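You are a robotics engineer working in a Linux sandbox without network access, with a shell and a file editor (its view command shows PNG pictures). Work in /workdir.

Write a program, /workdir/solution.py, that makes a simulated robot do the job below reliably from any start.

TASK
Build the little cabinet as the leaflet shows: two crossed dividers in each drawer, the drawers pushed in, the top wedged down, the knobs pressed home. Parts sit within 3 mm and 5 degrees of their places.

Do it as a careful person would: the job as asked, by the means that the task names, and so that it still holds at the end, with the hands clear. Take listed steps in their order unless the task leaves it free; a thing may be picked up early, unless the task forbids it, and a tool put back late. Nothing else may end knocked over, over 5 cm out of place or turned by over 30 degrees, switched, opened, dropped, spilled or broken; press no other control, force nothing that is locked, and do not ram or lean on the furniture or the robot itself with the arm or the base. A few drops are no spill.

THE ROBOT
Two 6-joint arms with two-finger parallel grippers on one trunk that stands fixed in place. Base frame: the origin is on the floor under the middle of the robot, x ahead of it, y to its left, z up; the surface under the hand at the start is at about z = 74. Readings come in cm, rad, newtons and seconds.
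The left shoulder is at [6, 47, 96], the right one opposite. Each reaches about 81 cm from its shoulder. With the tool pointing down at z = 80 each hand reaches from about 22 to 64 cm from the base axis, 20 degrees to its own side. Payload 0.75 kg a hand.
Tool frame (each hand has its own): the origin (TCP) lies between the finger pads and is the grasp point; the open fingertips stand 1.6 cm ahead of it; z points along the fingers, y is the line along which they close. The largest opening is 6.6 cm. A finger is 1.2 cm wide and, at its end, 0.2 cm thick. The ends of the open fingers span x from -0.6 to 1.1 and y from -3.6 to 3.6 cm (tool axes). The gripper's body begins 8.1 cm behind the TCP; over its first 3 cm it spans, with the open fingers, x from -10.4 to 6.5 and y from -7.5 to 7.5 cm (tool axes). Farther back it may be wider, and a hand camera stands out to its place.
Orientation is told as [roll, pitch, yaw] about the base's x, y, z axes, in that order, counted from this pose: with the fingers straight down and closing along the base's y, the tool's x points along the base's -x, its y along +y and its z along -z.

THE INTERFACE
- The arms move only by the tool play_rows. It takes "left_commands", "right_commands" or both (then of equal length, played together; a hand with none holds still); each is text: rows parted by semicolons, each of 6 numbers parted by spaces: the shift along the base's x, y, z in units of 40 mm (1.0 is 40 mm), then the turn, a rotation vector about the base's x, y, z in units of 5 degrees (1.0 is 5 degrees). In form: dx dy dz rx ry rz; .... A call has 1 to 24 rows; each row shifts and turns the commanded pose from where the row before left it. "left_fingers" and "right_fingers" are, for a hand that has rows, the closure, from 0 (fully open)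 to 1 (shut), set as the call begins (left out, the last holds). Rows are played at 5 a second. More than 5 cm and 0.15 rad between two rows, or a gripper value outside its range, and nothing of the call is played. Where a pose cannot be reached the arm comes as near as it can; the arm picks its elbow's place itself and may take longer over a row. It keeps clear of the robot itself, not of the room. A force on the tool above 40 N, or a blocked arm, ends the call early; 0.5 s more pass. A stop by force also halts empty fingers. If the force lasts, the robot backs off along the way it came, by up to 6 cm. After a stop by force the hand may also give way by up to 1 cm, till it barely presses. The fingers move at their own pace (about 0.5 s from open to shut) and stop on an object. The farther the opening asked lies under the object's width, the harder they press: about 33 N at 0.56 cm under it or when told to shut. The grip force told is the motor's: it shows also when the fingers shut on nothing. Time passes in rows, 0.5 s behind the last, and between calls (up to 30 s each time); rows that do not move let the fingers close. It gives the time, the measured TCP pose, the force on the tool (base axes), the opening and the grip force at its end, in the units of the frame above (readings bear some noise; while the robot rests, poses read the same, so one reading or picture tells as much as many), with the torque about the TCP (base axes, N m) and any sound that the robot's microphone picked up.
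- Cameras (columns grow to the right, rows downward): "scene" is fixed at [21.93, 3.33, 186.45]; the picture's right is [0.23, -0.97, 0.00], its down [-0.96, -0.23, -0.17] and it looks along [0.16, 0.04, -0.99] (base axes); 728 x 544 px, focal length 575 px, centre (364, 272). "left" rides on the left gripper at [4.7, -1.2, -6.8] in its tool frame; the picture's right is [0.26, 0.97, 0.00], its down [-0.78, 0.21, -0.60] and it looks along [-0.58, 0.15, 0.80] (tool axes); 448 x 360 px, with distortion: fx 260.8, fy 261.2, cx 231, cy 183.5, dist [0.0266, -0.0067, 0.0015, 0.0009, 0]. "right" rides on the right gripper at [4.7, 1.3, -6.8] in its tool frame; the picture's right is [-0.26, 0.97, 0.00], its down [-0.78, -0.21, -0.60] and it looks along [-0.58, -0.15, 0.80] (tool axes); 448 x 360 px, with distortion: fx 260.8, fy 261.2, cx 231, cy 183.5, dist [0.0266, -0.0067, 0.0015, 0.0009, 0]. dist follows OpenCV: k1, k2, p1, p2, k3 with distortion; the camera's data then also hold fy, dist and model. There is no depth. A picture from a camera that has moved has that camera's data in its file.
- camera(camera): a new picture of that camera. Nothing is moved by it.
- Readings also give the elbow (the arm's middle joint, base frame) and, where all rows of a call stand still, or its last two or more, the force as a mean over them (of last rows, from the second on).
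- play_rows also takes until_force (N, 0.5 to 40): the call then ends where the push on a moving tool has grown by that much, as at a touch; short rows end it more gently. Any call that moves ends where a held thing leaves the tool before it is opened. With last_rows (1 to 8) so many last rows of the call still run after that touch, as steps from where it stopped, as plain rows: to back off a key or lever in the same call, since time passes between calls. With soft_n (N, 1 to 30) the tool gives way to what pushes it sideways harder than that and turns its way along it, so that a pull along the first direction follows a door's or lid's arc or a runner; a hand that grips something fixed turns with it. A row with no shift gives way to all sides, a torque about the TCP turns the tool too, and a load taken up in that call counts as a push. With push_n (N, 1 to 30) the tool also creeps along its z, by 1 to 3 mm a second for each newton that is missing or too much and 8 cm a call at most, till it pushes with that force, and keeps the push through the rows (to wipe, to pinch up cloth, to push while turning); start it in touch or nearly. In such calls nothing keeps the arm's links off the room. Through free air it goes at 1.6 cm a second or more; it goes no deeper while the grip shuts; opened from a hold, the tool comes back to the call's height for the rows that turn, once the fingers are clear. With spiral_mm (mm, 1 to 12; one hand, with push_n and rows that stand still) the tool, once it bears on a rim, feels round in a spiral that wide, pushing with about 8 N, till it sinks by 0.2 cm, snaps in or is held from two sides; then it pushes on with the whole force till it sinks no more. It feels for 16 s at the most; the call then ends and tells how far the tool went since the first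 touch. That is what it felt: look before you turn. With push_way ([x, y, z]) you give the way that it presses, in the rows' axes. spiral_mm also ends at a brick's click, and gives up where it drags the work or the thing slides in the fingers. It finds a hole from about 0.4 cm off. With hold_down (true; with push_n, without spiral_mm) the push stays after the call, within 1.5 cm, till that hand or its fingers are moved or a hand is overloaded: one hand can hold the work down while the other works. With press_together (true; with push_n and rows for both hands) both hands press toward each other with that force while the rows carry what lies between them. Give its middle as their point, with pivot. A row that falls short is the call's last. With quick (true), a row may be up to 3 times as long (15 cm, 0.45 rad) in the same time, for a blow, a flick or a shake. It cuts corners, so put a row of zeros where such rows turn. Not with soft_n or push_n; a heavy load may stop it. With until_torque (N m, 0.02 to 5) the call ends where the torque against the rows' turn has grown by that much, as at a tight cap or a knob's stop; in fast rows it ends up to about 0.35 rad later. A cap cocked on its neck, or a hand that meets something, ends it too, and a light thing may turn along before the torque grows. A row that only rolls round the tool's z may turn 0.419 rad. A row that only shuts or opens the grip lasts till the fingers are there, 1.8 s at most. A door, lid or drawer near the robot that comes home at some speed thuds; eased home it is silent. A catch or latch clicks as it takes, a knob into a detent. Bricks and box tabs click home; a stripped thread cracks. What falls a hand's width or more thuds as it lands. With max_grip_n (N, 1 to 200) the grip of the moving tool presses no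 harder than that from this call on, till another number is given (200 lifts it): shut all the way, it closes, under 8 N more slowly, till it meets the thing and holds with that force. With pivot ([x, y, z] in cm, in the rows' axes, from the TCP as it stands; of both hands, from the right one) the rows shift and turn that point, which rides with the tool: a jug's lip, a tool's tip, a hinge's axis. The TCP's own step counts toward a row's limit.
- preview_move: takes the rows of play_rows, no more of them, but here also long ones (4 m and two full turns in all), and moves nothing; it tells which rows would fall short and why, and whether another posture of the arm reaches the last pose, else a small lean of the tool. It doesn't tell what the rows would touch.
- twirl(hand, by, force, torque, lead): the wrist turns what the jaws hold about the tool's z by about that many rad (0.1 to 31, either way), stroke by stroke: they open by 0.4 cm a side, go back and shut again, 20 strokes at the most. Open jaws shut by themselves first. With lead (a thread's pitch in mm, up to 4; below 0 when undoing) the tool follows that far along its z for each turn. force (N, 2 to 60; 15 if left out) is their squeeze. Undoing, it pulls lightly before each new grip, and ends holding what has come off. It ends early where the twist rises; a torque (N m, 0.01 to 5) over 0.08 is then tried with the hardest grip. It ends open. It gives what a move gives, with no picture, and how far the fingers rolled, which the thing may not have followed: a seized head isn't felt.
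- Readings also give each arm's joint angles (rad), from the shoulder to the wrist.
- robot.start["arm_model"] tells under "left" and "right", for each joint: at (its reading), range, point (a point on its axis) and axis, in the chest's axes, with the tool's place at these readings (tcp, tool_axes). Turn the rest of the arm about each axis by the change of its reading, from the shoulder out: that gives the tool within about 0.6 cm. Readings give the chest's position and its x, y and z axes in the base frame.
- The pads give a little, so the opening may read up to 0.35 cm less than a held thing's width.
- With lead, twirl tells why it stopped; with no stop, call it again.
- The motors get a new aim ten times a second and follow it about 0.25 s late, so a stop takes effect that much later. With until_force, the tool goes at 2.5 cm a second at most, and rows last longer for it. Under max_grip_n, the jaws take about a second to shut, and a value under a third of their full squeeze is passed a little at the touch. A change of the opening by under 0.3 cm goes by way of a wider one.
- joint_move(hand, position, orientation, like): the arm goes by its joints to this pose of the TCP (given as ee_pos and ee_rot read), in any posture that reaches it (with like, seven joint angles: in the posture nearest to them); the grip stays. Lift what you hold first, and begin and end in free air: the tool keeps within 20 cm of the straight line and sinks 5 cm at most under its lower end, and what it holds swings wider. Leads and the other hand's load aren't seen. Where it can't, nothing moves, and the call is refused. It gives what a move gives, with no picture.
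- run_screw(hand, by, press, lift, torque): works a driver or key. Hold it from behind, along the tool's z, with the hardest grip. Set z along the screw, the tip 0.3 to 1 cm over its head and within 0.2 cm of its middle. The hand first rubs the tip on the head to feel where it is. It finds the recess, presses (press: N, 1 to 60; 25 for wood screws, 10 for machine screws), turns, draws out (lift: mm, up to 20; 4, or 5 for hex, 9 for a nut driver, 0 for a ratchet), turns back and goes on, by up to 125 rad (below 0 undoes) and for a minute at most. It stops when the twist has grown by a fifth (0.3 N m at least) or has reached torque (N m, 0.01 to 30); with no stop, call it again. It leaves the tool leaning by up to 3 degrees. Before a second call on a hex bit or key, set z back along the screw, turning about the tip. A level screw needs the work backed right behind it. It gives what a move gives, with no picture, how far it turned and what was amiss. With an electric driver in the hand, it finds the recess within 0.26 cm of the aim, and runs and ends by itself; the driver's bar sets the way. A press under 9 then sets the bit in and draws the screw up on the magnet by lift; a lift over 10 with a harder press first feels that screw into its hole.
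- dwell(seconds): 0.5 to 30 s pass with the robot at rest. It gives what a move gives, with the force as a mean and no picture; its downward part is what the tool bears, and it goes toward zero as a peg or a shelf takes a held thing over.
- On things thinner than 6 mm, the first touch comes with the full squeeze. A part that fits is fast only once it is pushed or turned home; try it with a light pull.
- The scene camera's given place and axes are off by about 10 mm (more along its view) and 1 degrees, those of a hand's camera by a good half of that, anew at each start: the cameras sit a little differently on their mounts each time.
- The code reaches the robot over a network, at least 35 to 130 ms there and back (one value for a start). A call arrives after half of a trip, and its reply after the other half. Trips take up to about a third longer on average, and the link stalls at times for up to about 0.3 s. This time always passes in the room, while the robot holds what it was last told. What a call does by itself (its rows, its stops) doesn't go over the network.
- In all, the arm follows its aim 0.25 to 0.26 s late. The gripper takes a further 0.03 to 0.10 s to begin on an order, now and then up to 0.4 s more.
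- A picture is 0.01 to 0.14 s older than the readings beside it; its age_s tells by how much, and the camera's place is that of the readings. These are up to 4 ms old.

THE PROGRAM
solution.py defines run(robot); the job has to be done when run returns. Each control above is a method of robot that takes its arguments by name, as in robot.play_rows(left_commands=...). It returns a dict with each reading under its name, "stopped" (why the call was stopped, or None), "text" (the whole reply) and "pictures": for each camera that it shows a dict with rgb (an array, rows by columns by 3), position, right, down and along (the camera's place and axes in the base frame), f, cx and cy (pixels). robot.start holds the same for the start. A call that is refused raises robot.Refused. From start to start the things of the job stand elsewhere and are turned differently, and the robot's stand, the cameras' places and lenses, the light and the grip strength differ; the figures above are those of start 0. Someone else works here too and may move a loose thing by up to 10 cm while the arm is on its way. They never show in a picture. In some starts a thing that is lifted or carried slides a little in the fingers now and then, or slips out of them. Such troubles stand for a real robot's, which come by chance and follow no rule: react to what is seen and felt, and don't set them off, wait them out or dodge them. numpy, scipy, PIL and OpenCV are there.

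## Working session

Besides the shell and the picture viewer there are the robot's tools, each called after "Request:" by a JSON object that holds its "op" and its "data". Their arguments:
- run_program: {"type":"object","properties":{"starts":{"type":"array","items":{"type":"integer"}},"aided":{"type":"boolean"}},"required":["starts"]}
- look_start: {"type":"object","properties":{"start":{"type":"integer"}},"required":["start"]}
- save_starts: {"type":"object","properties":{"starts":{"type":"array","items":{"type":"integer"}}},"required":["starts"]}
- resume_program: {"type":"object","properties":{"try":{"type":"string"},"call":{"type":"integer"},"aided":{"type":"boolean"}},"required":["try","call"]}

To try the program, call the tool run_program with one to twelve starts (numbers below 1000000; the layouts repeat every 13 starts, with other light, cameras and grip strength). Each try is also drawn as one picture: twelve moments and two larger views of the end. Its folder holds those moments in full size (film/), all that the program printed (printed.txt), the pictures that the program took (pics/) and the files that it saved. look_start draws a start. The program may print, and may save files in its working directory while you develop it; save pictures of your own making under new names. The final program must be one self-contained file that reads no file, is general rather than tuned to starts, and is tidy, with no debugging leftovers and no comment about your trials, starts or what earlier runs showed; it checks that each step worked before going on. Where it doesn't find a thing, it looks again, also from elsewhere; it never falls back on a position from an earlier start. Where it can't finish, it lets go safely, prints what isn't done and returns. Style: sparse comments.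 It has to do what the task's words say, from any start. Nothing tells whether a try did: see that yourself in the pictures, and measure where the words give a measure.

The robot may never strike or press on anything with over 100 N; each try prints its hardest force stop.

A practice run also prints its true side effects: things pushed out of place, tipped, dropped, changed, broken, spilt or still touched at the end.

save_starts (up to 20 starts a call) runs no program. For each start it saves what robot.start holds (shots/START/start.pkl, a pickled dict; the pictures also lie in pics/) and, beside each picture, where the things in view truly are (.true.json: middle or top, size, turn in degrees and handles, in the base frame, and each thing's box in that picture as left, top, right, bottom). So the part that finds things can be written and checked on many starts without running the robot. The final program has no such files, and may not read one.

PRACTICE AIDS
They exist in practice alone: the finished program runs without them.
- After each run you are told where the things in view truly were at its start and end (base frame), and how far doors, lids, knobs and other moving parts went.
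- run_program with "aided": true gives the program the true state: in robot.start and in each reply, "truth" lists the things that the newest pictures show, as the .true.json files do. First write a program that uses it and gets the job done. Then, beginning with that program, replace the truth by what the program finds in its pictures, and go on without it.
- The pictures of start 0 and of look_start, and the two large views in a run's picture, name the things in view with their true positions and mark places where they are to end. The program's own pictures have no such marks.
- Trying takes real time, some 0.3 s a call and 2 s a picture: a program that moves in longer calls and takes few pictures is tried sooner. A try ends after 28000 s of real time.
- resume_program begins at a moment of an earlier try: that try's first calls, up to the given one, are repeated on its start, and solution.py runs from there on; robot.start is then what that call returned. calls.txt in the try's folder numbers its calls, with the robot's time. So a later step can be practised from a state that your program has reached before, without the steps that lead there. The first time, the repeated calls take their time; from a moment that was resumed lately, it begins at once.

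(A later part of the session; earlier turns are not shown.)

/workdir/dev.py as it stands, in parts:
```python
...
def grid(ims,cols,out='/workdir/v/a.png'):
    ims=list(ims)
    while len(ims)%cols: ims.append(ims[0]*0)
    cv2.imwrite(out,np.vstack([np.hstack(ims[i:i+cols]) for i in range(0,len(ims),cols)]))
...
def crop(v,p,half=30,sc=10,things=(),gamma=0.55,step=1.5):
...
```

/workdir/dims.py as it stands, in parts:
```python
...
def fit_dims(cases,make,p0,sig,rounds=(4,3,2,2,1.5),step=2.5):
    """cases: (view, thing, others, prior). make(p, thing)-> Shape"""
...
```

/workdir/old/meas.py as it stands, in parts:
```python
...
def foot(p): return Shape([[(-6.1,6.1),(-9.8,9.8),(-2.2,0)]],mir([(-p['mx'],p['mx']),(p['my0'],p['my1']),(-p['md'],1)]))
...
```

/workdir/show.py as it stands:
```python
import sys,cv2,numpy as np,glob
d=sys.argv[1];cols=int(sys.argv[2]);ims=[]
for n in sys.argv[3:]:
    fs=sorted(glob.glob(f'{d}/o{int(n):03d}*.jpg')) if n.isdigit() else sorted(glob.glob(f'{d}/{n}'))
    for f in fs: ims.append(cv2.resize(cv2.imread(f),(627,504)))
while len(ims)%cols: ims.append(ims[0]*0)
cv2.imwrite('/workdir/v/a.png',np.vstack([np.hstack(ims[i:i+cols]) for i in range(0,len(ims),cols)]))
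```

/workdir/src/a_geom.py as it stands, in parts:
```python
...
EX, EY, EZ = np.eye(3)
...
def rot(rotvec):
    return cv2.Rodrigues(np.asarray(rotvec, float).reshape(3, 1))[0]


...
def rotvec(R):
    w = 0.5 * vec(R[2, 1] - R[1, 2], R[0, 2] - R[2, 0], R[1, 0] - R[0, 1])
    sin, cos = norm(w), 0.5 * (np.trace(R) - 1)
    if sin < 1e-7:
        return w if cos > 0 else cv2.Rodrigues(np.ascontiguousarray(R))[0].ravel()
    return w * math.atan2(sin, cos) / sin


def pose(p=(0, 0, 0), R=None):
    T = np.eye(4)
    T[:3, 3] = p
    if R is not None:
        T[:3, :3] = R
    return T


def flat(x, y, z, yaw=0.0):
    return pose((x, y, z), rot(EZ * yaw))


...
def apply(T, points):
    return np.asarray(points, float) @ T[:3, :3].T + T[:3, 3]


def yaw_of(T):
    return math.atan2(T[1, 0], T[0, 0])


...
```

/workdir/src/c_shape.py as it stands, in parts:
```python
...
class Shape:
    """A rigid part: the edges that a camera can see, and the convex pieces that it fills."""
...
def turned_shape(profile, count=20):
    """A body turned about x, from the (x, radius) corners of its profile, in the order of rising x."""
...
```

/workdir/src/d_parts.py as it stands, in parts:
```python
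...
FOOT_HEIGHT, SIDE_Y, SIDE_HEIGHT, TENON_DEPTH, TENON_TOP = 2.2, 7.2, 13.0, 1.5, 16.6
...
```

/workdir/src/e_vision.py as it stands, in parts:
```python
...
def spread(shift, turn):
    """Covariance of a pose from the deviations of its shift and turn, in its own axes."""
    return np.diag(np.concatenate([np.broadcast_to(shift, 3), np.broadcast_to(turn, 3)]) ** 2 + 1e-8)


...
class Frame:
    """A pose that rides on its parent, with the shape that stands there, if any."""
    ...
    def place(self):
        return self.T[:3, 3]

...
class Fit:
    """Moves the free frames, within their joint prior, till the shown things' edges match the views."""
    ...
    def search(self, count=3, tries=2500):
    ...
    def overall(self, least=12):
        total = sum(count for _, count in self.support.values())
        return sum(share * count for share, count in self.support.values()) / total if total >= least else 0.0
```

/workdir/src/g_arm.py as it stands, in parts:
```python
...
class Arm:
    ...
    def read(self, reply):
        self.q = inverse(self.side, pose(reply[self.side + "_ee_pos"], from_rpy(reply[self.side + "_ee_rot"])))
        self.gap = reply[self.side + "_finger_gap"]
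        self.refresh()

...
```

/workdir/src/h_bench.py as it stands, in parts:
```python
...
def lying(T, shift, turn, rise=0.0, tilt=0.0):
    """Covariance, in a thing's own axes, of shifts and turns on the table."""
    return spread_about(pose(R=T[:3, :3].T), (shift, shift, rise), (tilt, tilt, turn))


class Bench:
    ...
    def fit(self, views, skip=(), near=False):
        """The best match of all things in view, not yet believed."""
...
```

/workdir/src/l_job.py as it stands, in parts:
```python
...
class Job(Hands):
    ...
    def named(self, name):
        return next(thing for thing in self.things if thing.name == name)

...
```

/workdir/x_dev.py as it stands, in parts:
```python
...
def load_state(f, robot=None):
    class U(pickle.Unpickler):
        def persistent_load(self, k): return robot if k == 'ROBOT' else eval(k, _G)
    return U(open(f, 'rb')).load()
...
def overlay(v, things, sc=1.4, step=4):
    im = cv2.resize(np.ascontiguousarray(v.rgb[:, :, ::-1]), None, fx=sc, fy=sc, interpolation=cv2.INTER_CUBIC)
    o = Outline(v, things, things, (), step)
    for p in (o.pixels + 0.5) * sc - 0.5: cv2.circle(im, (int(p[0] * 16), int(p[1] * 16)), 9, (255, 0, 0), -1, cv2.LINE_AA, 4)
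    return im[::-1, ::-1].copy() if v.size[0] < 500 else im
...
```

```bash
cd /workdir && ls -la v pics old runs/002_start1 runs/002_start1/pics runs/003_start0/pics | head -120; python3 show.py runs/009_start2 3 's_carcass*.jpg'
```

```text
old:
total 96
drwxr-xr-x 3 agent agent 4096 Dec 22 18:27 .
drwxr-xr-x 9 agent agent 4096 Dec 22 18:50 ..
-rw-r--r-- 1 agent agent 2108 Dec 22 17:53 k1.py
-rw-r--r-- 1 agent agent 1077 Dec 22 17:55 k2.py
-rw-r--r-- 1 agent agent 2407 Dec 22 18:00 k3.py
-rw-r--r-- 1 agent agent 1138 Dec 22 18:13 k4.py
-rw-r--r-- 1 agent agent  763 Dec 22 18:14 k5.py
-rw-r--r-- 1 agent agent 1107 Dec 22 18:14 k6.py
-rw-r--r-- 1 agent agent 1705 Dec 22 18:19 k7.py
-rw-r--r-- 1 agent agent 1255 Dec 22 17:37 m1.py
-rw-r--r-- 1 agent agent 1350 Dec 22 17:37 m2.py
-rw-r--r-- 1 agent agent  424 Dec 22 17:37 m3.py
-rw-r--r-- 1 agent agent 1169 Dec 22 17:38 m4.py
-rw-r--r-- 1 agent agent 3763 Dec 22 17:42 m5.py
-rw-r--r-- 1 agent agent 7592 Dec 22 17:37 meas.py
drwxr-xr-x 2 agent agent 4096 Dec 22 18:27 src0
-rw-r--r-- 1 agent agent  346 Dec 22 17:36 t1.py
-rw-r--r-- 1 agent agent  446 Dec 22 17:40 t2.py
-rw-r--r-- 1 agent agent  335 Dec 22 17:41 t3.py
-rw-r--r-- 1 agent agent 1535 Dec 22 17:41 t4.py
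-rw-r--r-- 1 agent agent 1603 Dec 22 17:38 x1.py
-rw-r--r-- 1 agent agent 2102 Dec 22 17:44 x2.py
-rw-r--r-- 1 agent agent 1985 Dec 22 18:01 x3.py

pics:
total 8
drwxr-xr-x 2 agent agent 4096 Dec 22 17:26 .
drwxr-xr-x 9 agent agent 4096 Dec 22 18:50 ..

runs/002_start1:
total 12
drwxr-xr-x  3 agent agent 4096 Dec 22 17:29 .
drwxr-xr-x 17 agent agent 4096 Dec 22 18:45 ..
drwxr-xr-x  2 agent agent 4096 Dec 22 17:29 pics

runs/002_start1/pics:
total 1036
drwxr-xr-x 2 agent agent   4096 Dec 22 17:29 .
drwxr-xr-x 3 agent agent   4096 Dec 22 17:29 ..
-rw-r--r-- 1 agent agent    272 Jan  1  1970 000_left.json
-rw-r--r-- 1 agent agent 230294 Jan  1  1970 000_left.png
-rw-r--r-- 1 agent agent    275 Jan  1  1970 000_right.json
-rw-r--r-- 1 agent agent 215969 Jan  1  1970 000_right.png
-rw-r--r-- 1 agent agent    195 Jan  1  1970 000_scene.json
-rw-r--r-- 1 agent agent 587596 Jan  1  1970 000_scene.png

runs/003_start0/pics:
total 3172
drwxr-xr-x 2 agent agent   4096 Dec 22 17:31 .
drwxr-xr-x 4 agent agent   4096 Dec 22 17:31 ..
-rw-r--r-- 1 agent agent    273 Jan  1  1970 000_left.json
-rw-r--r-- 1 agent agent 213917 Jan  1  1970 000_left.png
-rw-r--r-- 1 agent agent    275 Jan  1  1970 000_right.json
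-rw-r--r-- 1 agent agent 222454 Jan  1  1970 000_right.png
-rw-r--r-- 1 agent agent    195 Jan  1  1970 000_scene.json
-rw-r--r-- 1 agent agent 539774 Jan  1  1970 000_scene.png
-rw-r--r-- 1 agent agent    276 Jan  1  1970 004_right.json
-rw-r--r-- 1 agent agent 206994 Jan  1  1970 004_right.png
-rw-r--r-- 1 agent agent    274 Jan  1  1970 006_left.json
-rw-r--r-- 1 agent agent 209226 Jan  1  1970 006_left.png
-rw-r--r-- 1 agent agent    274 Jan  1  1970 009_left.json
-rw-r--r-- 1 agent agent 198096 Jan  1  1970 009_left.png
-rw-r--r-- 1 agent agent    271 Jan  1  1970 011_left.json
-rw-r--r-- 1 agent agent 209632 Jan  1  1970 011_left.png
-rw-r--r-- 1 agent agent    275 Jan  1  1970 013_left.json
-rw-r--r-- 1 agent agent 209350 Jan  1  1970 013_left.png
-rw-r--r-- 1 agent agent    272 Jan  1  1970 015_left.json
-rw-r--r-- 1 agent agent 197441 Jan  1  1970 015_left.png
-rw-r--r-- 1 agent agent    270 Jan  1  1970 017_left.json
-rw-r--r-- 1 agent agent 210153 Jan  1  1970 017_left.png
-rw-r--r-- 1 agent agent    272 Jan  1  1970 020_left.json
-rw-r--r-- 1 agent agent 203317 Jan  1  1970 020_left.png
-rw-r--r-- 1 agent agent    195 Jan  1  1970 022_scene.json
-rw-r--r-- 1 agent agent 538196 Jan  1  1970 022_scene.png

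v:
total 18944
drwxr-xr-x 2 agent agent    4096 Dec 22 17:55 .
drwxr-xr-x 9 agent agent    4096 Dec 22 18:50 ..
-rw-r--r-- 1 agent agent    1882 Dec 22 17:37 T.pkl
-rw-r--r-- 1 agent agent 1270323 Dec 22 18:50 a.png
-rw-r--r-- 1 agent agent 2391125 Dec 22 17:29 all0.png
-rw-r--r-- 1 agent agent 2427930 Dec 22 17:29 all1.png
-rw-r--r-- 1 agent agent 2378923 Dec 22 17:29 all2.png
-rw-r--r-- 1 agent agent  573540 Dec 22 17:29 all3.png
-rw-r--r-- 1 agent agent 1382519 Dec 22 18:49 b.png
-rw-r--r-- 1 agent agent 2934499 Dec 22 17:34 c.png
-rw-r--r-- 1 agent agent    4850 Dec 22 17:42 finger.pkl
-rw-r--r-- 1 agent agent  147633 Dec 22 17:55 kin10.pkl
-rw-r--r-- 1 agent agent  147601 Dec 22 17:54 kin2.pkl
-rw-r--r-- 1 agent agent  147520 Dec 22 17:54 kin4.pkl
-rw-r--r-- 1 agent agent 2857038 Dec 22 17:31 left.png
-rw-r--r-- 1 agent agent 2690213 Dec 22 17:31 right.png
```

View /workdir/v/a.png

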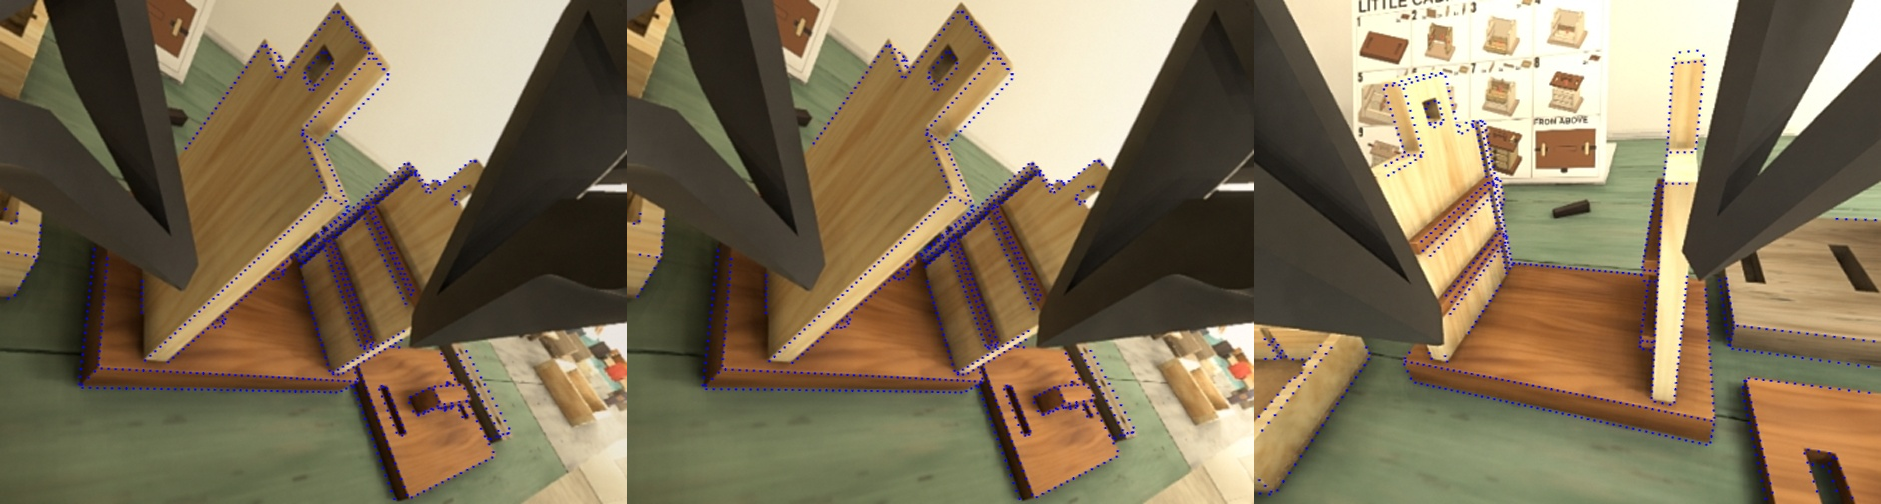

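```bash
cd /workdir && python3 -c "
import cv2,numpy as np
ims=[cv2.imread(f'runs/003_start0/pics/{n:03d}_left.png')[::-1,::-1] for n in (9,11,13,15,17,20)]
ims=[cv2.resize(i,None,fx=1.4,fy=1.4,interpolation=cv2.INTER_CUBIC) for i in ims]
cv2.imwrite('v/a.png',np.vstack([np.hstack(ims[:3]),np.hstack(ims[3:])]))"
```

```text
(no output)
```

View /workdir/v/a.png

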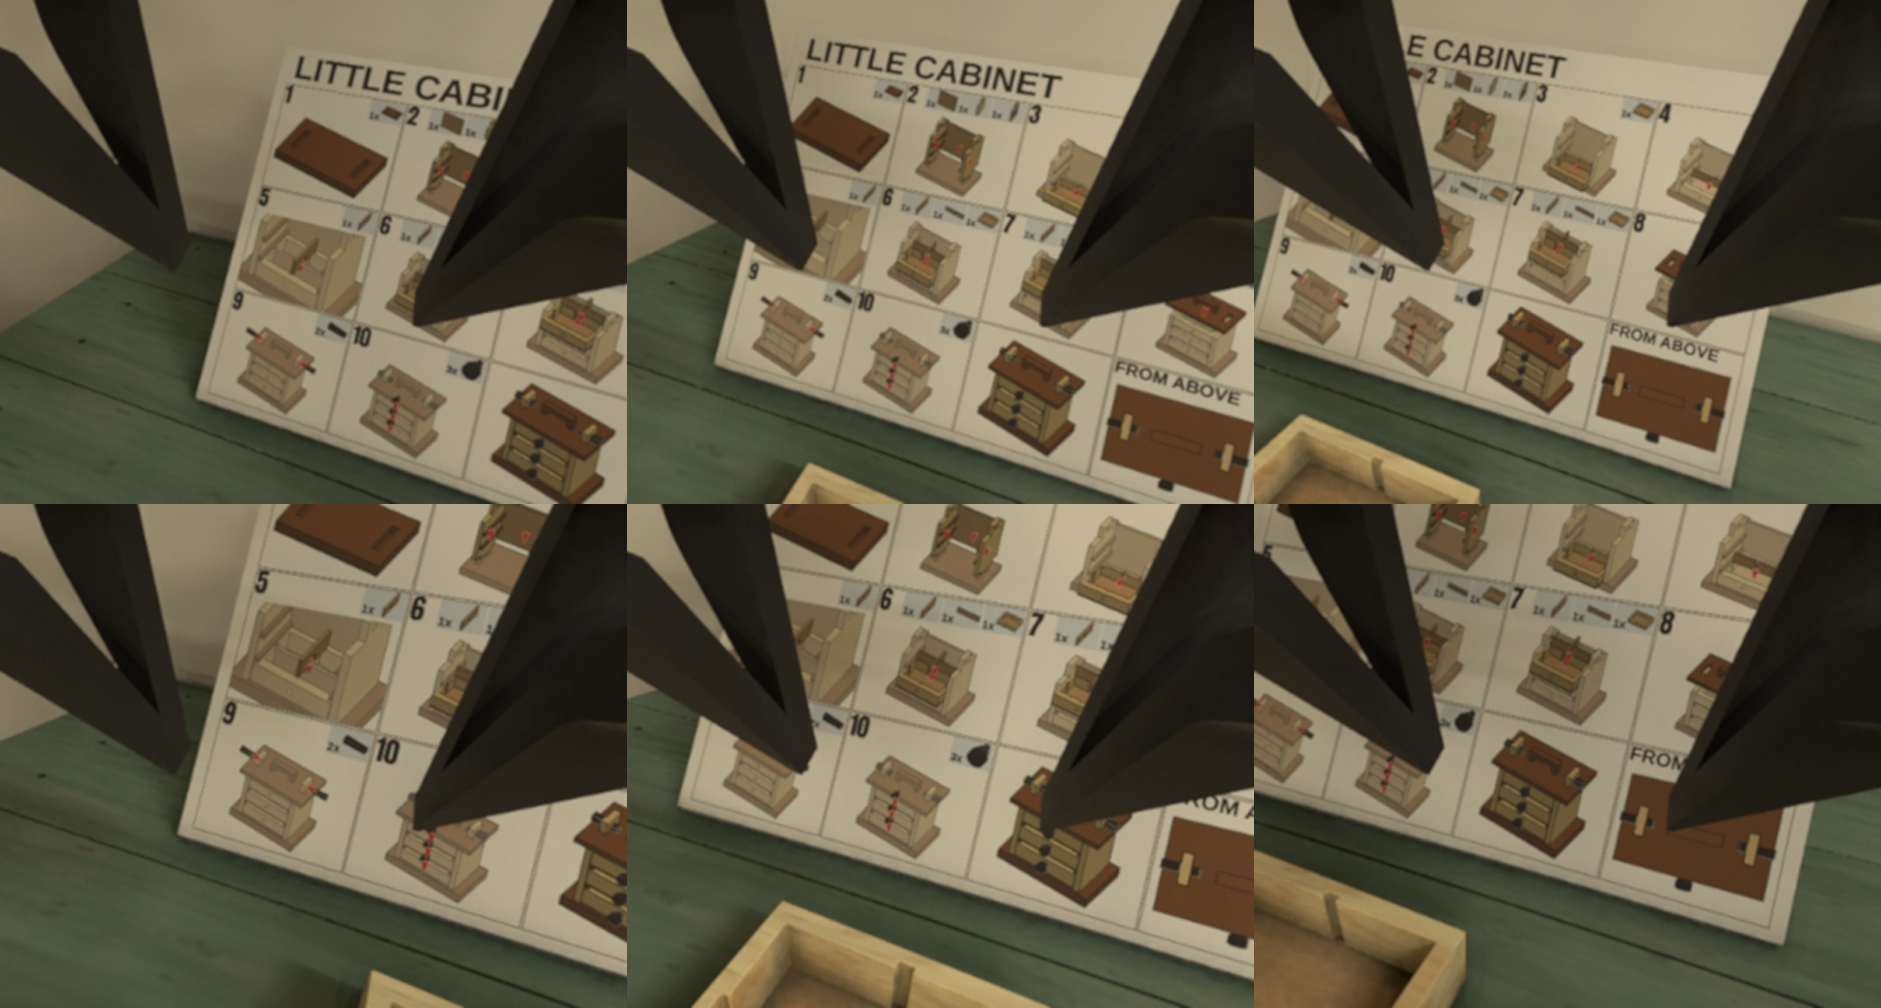

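```bash
cd /workdir && cat > t10.py <<'E'
exec(open('dims.py').read())
ims=[]
for f,p,half in(('s_carcass2',(-1,6.3,6.5),70),('s_carcass0',(-2,-6.3,6.5),70),('k018',None,0),('k021',None,0)):
    j=load_state(f'runs/009_start2/{f}.pkl');v=j.views[0];foot=j.named('foot')
    if p is None:
        ims.append(cv2.resize(overlay(v,j.things),(700,700)));continue
    ims.append(crop(v,apply(foot.T,p),half,350/half,gamma=0.8))
grid(ims,2)
E
python3 t10.py
```

```text
(no output)
```

View /workdir/v/a.png

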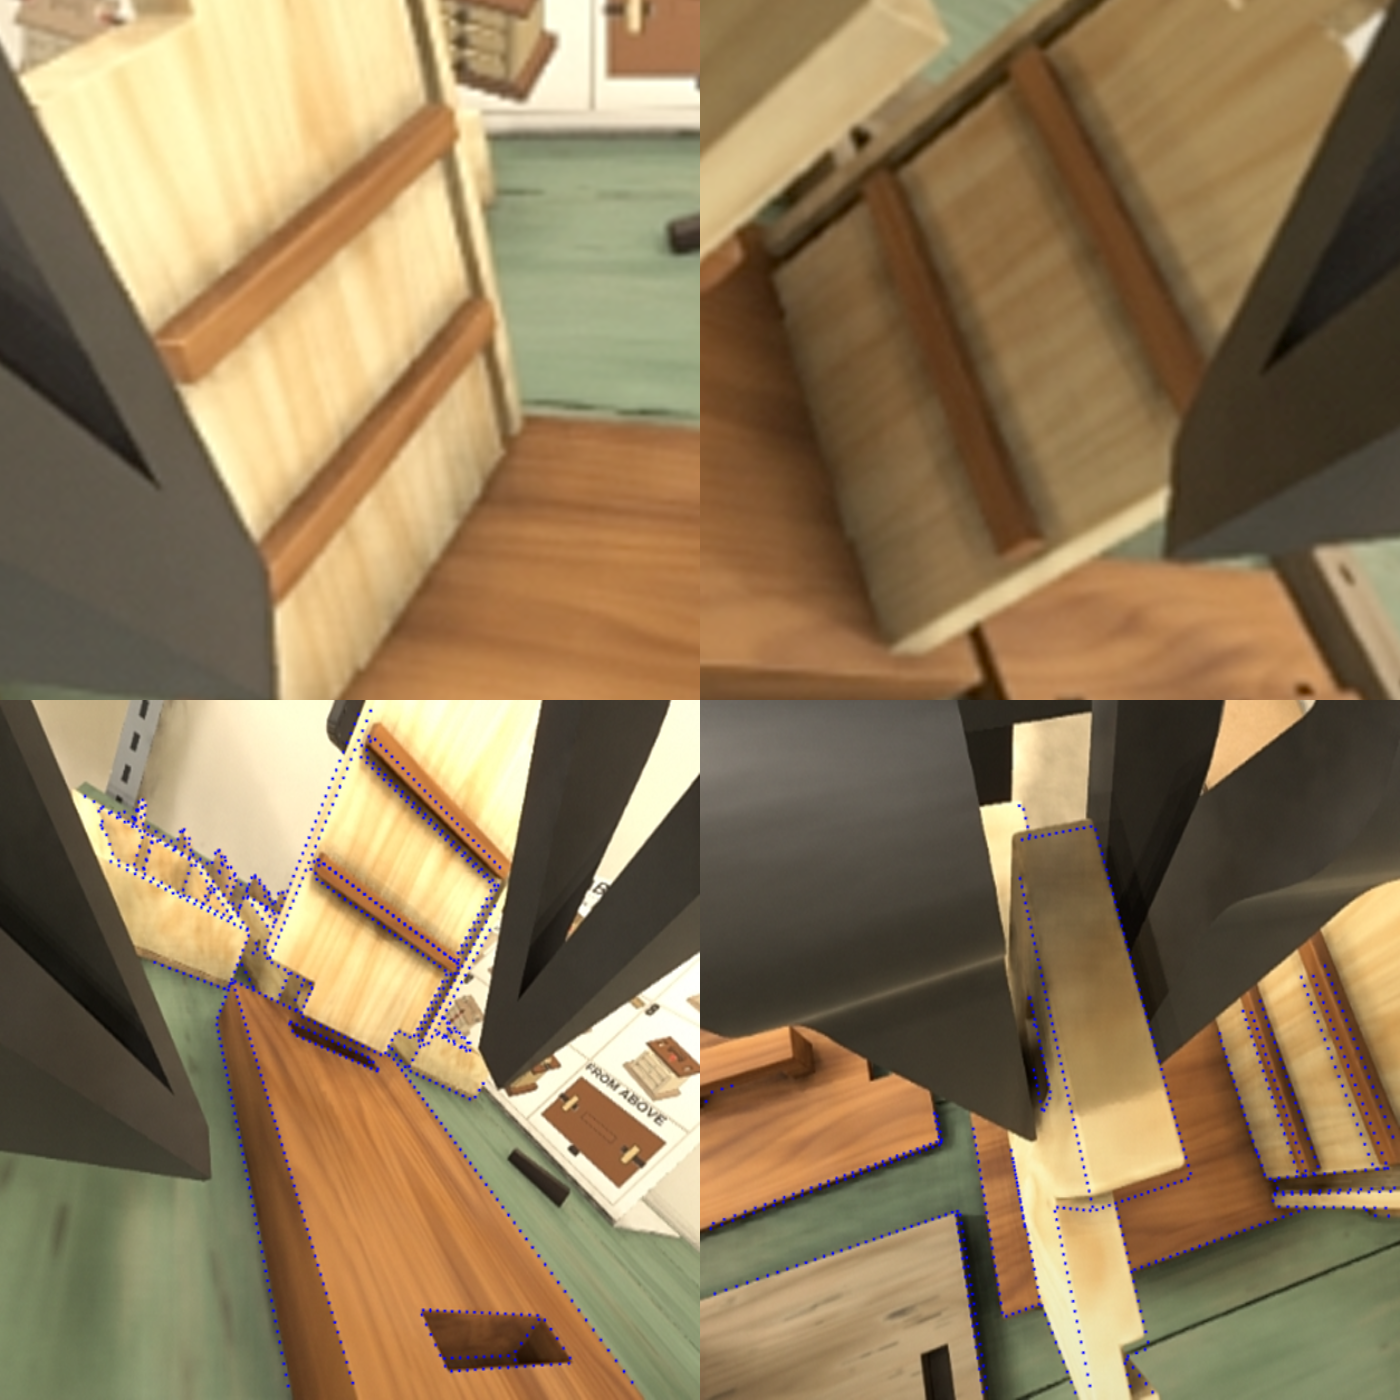

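```bash
cd /workdir && cat > t10.py <<'E'
exec(open('dims.py').read())
def side(p,name):
    sign=1 if name.startswith('left') else -1
    z1,z2,th,w,x0,x1,H,g0,g1,gd=p
    inward=lambda a,b:(-sign*a,-sign*b);board=(-0.6,0.6)
    return Shape([((-5.6, 5.6), board, (0, H)), ((-3, 3), board, (-TENON_DEPTH, 0)),((-2, 2), board, (0, TENON_TOP))]
                 + [((x0, x1), inward(0.6, 0.6+w), (z - th, z)) for z in (z1,z2)],
                 [((g0, g1), inward(gd, 0.6), (-1, 14)), ((-0.67, 0.67), (-1, 1), (14.1, 15.38))])
for p0 in ([4.6,9.0,0.6,0.7,-5.5,4.3,13,4.32,5.06,0.1],[4.7,9.2,0.6,0.7,-5.5,4.3,13,4.32,5.06,0.1],[4.5,9.1,0.7,0.7,-5.5,4.3,13.1,4.32,5.06,0.1]):
  cases=[]
  for f,n in(('s_carcass2','left side'),('s_carcass0','right side'),('k018','left side'),('k021','left side'),('k019','left side'),('k025','right side'),('k017','left side'),('s_carcass2','right side')):
    j=load_state(f'runs/009_start2/{f}.pkl');v=j.views[0];t=j.named(n)
    ft=j.fit([v]);
    cases.append((v,t,[o for o in j.things if o is not t],spread(0.06,0.006)))
  fit_dims(cases,side,p0,0.2)
ims=[crop(v,apply(t.T,(0,0,7)),100,3.1,[t],gamma=0.8,step=3) for v,t,*_ in cases[:6]]
grid(ims,3)
E
python3 t10.py
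```

```text
[ 4.58  9.16  0.75  0.67 -5.39  4.3  12.99  4.31  5.04  0.1 ] +- [0.01 0.02 0.01 0.01 0.02 0.04 0.01 0.01 0.01 0.02]
[ 4.58  9.19  0.72  0.66 -5.5   4.25 12.98  4.31  5.04  0.1 ] +- [0.02 0.02 0.01 0.01 0.03 0.04 0.01 0.01 0.01 0.02]
[ 4.58  9.18  0.76  0.67 -5.38  4.28 12.99  4.31  5.04  0.1 ] +- [0.01 0.02 0.01 0.01 0.02 0.04 0.01 0.01 0.01 0.02]
```

View /workdir/v/a.png

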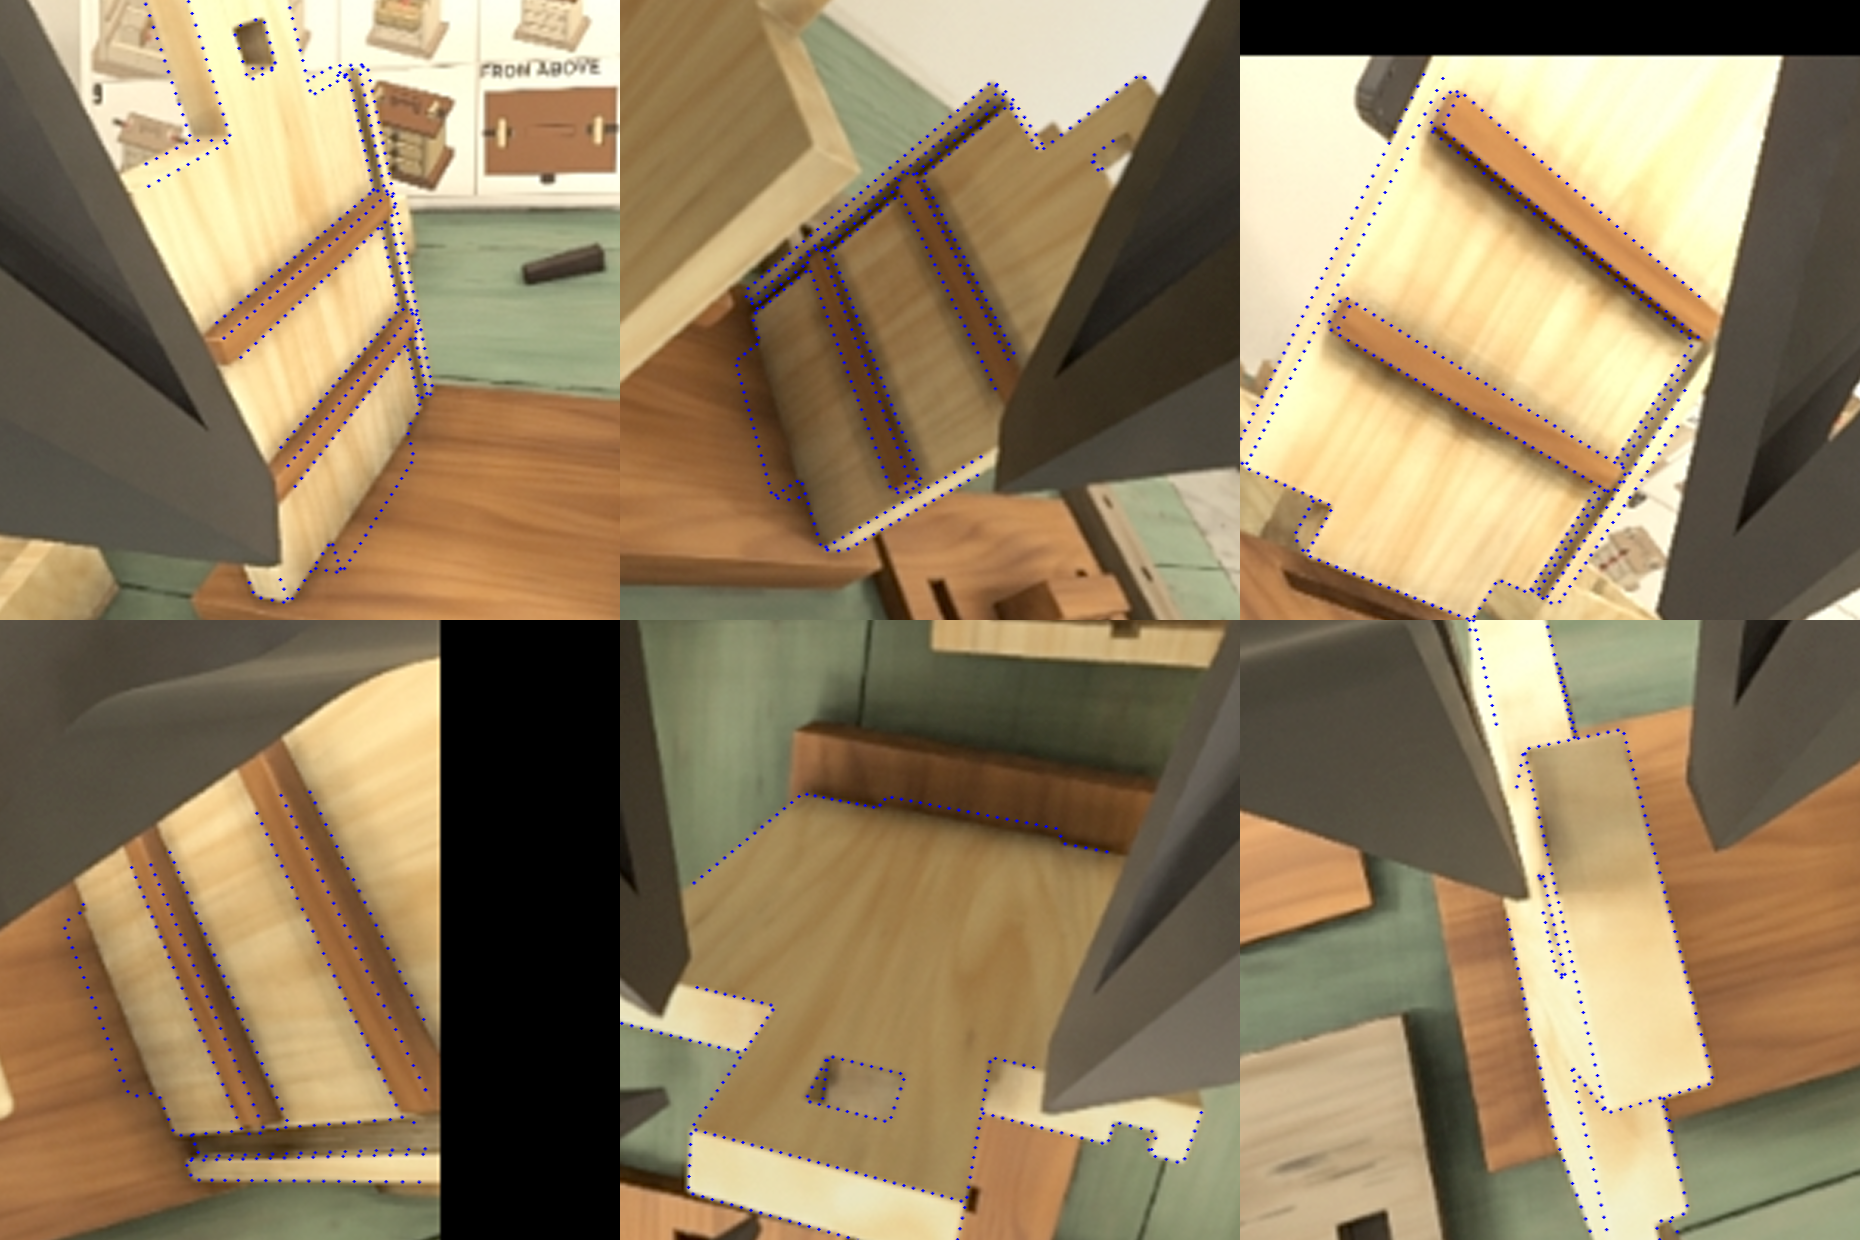

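```bash
cd /workdir && cat > t11.py <<'E'
exec(open('dims.py').read())
ims=[]
for tag,pl in(('3_0',(36,-42.3)),('3_1',(36,-42.3)),('3_2',(36,-42.3)),('1_1',(50.8,-24)),('1_0',(50.8,-24)),('1_2',(50.8,-24))):
    j=load_state(f'runs/009_start0/s_small{tag}.pkl');v=j.views[0]
    ims.append(crop(v,(*pl,75.5),45,5,gamma=0.5))
for tag in ('3_0','3_1','3_2','1_1','1_0','1_2'):
    j=load_state(f'runs/009_start0/s_small{tag}.pkl');v=j.views[0]
    ims.append(cv2.resize(overlay(v,j.things),(450,450)))
grid(ims,4)
E
python3 t11.py
```

```text
(no output)
```

View /workdir/v/a.png

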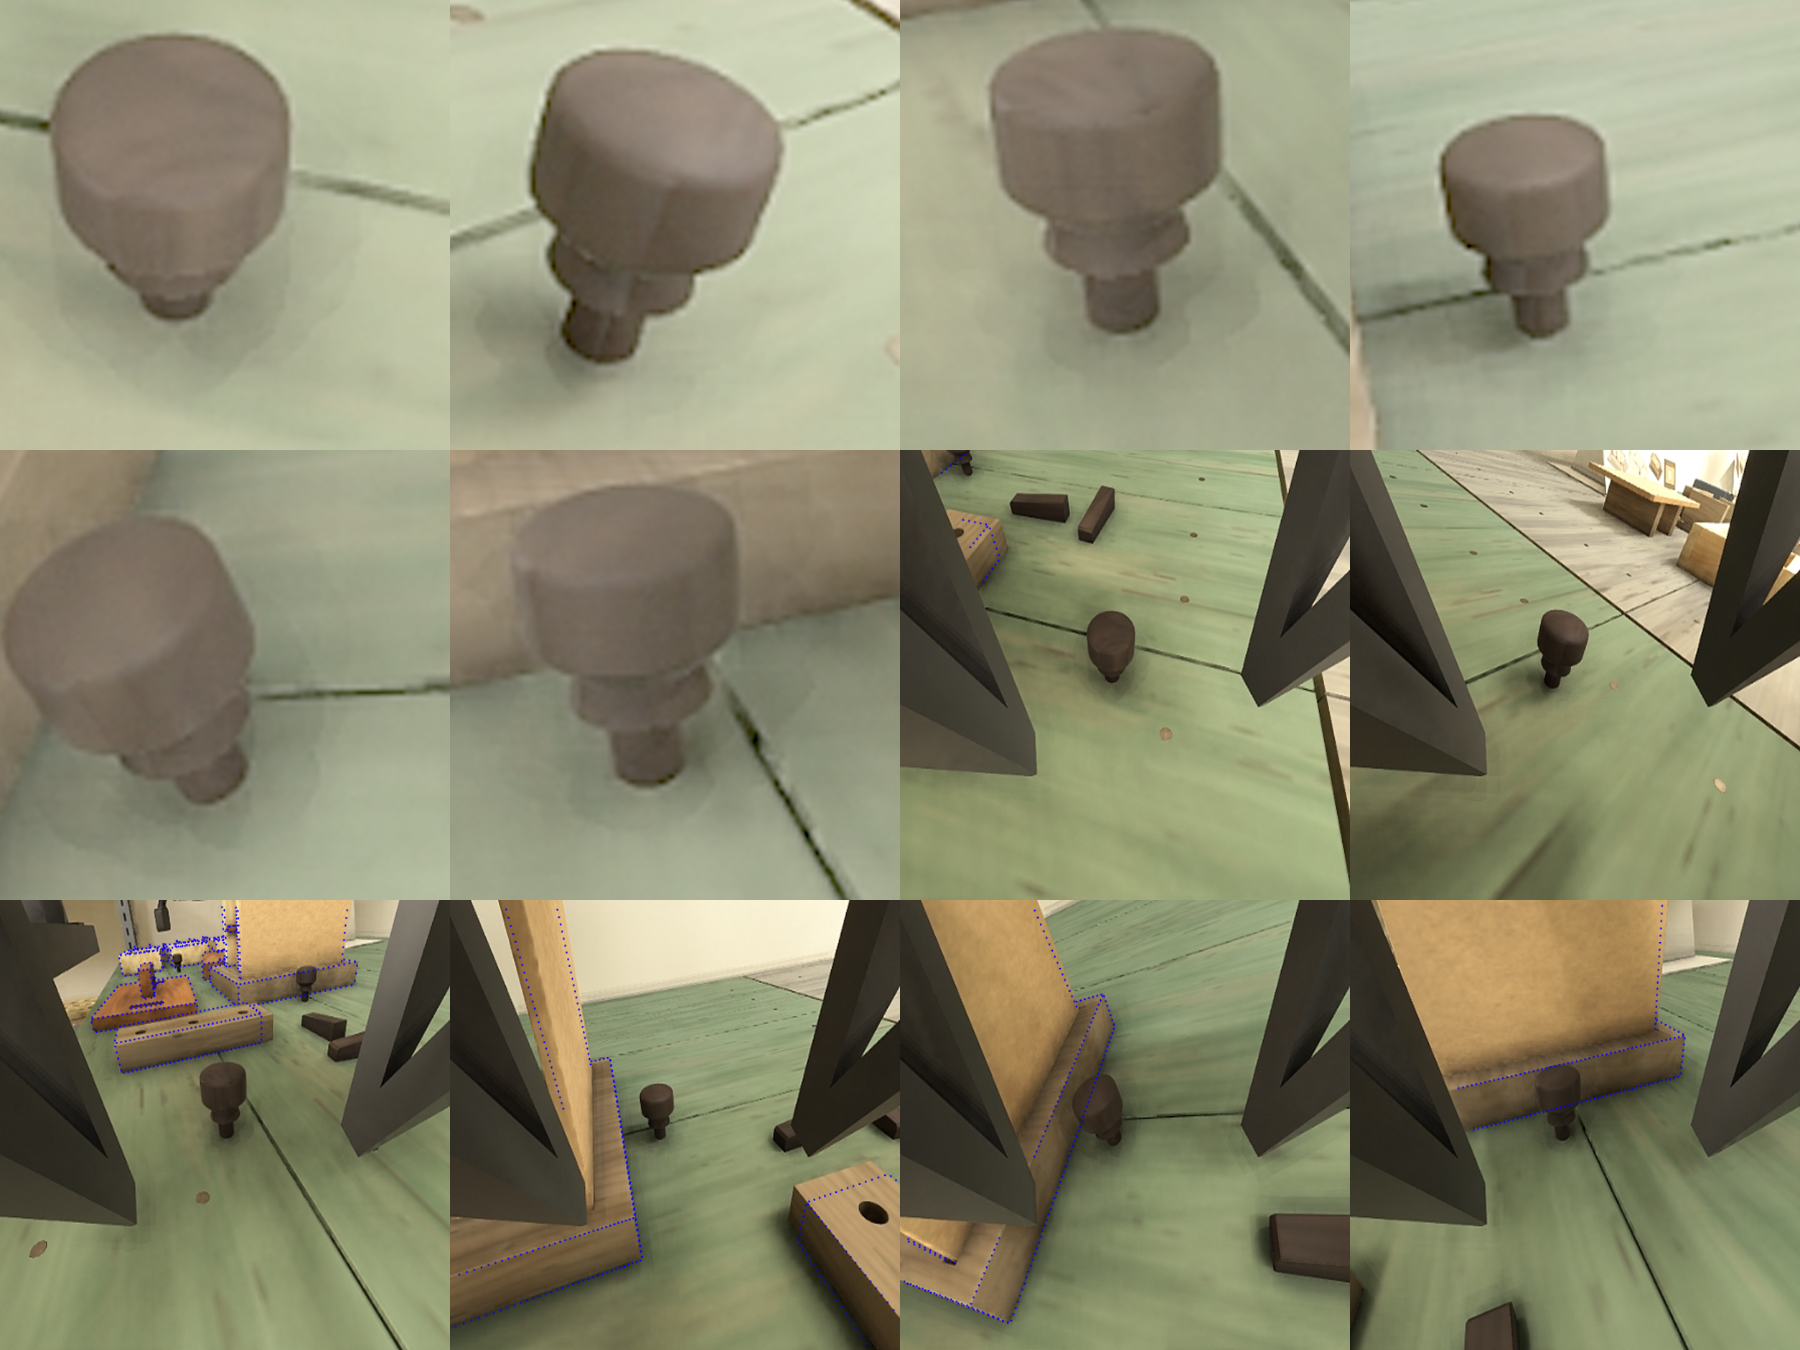

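```bash
cd /workdir && cat > t11.py <<'E'
exec(open('dims.py').read())
def knob(p,name=None):
    R,hh,c,rn,rc,tc,rp,lp,H=p
    return turned_shape([(-H,0),(-H,R-c),(-H+c,R),(-H+hh,R),(-H+hh,rn),(-tc-0.25,rn),(-tc,rc),(0,rc),(0,rp),(lp,rp),(lp,0)],24)
ims=[]
for p0 in ([1.1,1.0,0.1,0.5,0.75,0.25,0.37,0.9,1.9],[1.1,1.1,0.1,0.5,0.75,0.25,0.37,1.0,2.0],[1.1,1.0,0.1,0.5,0.8,0.2,0.37,0.85,2.0]):
  cases=[]
  for tag,pl in(('3_0',(36,-42.3)),('3_1',(36,-42.3)),('3_2',(36,-42.3)),('1_1',(51,-24)),('1_0',(51,-24)),('1_2',(51,-24))):
    j=load_state(f'runs/009_start0/s_small{tag}.pkl');v=j.views[0]
    t=Frame(pose((*pl,74+p0[7]),rot(EY*math.pi/2)),None,knob(p0),'k')
    f=Fit([v],[t],[t],[t],lying(t.T,0.5,0.001,0.02,0.002),2).search(3,2000)
    cases.append((v,t,[],lying(t.T,0.3,0.001,0.15,0.003)))
  p=fit_dims(cases,knob,p0,[.01]+[.15]*8,rounds=(3,2,2,2,1.5,1.5),step=1.5);print([round(c[1].place[2]-p[7],2) for c in cases])
ims+=[crop(v,t.place+EZ*0.5,37.5,6,[t]) for v,t,*_ in cases]
def block(p,name=None):
    return Shape([((-p[0],p[0]),(-p[1],p[1]),(0,p[2]))])
cases=[]
for tag in ('3_0','3_2','1_1'):
    j=load_state(f'runs/009_start0/s_small{tag}.pkl');v=j.views[0];t=j.named('block');t.shape=block([6.5,2,2])
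    f=Fit([v],[t],[t],[t],lying(t.T,0.5,0.02,0.02,0.002),2).search(3,2000);print(f.overall(),t.place,yaw_of(t.T))
    cases.append((v,t,[],lying(t.T,0.3,0.02,0.02,0.002)))
fit_dims(cases,block,[6.5,2,2],0.3)
ims+=[crop(v,t.place+EZ,75,3,[t]) for v,t,*_ in cases[1:]]
grid(ims,4)
for run,ks in(('009_start2',(4,6,16,20)),('009_start0',(4,6)),('009_start4',(4,6))):
  for k in ks:
    j=load_state(f'runs/{run}/k{k:03d}.pkl');v=j.views[0];b=j.named('back');f=j.fit([v],[b])
    b.local=flat(0,-6,0.55,-math.pi/2)
    f=Fit([v],[b],j.things,[b],spread(0.15,(0.01,0.04,0.01)),2).search(4,3000);print(run,k,round(f.overall(),2),b.local[:3,3],rotvec(b.local[:3,:3]@rot(EZ*math.pi/2)),[j.named(n).local[:3,3] for n in('left side','right side')])
E
python3 t11.py
```

```text
[1.11 1.   0.02 0.41 0.74 0.19 0.39 0.91 1.84] +- [0.   0.01 0.01 0.04 0.01 0.03 0.01 0.02 0.01]
[np.float64(73.94), np.float64(74.06), np.float64(74.05), np.float64(73.97), np.float64(73.95), np.float64(74.01)]
[1.09 0.97 0.02 0.42 0.73 0.15 0.38 1.02 1.94] +- [0.   0.01 0.01 0.03 0.01 0.01 0.01 0.02 0.01]
[np.float64(73.89), np.float64(73.96), np.float64(73.95), np.float64(73.9), np.float64(73.88), np.float64(73.91)]
[1.11 1.   0.02 0.51 0.75 0.03 0.39 0.91 1.86] +- [0.   0.01 0.01 0.02 0.01 0.01 0.01 0.02 0.01]
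[np.float64(73.9), np.float64(74.03), np.float64(74.03), np.float64(73.94), np.float64(73.91), np.float64(73.98)]
0.8232811306463975 [ 36.11 -30.2   74.  ] 0.014870155446437458
0.7971339934252106 [ 36.17 -30.54  74.  ] 0.012196524517780069
0.6786962011935087 [ 36.2  -29.87  73.99] 0.007831694970162246
[6.52 1.95 2.02] +- [0.04 0.01 0.02]
009_start2 4 0.97 [ 0.   -6.03  0.6 ] [0.03 0.   0.  ] [array([0.03, 6.02, 2.23]), array([ 0.02, -1.05,  2.25])]
009_start2 6 0.85 [ 0.04 -6.04  0.54] [ 0.04  0.   -0.  ] [array([0.04, 6.02, 2.24]), array([ 0.03, -1.04,  2.25])]
009_start2 16 0.87 [ 0.07 -6.02  0.59] [0.04 0.   0.  ] [array([0.03, 6.02, 2.24]), array([ 0.03, -1.04,  2.25])]
009_start2 20 0.9 [ 0.02 -6.    0.49] [0.04 0.   0.  ] [array([-0.03,  7.19, -0.01]), array([ 0.02, -1.03,  2.24])]
009_start0 4 0.98 [ 0.02 -6.02  0.56] [0.04 0.   0.  ] [array([0.04, 6.01, 2.22]), array([ 0.03, -1.03,  2.25])]
009_start0 6 0.9 [ 0.05 -6.03  0.5 ] [ 0.04  0.   -0.  ] [array([0.05, 6.01, 2.22]), array([ 0.05, -1.04,  2.23])]
009_start4 4 0.97 [ 0.03 -6.    0.55] [ 0.04  0.   -0.  ] [array([0.03, 6.01, 2.23]), array([ 0.04, -1.04,  2.24])]
009_start4 6 0.71 [ 0.03 -6.05  0.49] [ 0.04 -0.   -0.  ] [array([0.03, 6.01, 2.25]), array([ 0.05, -1.04,  2.24])]
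```

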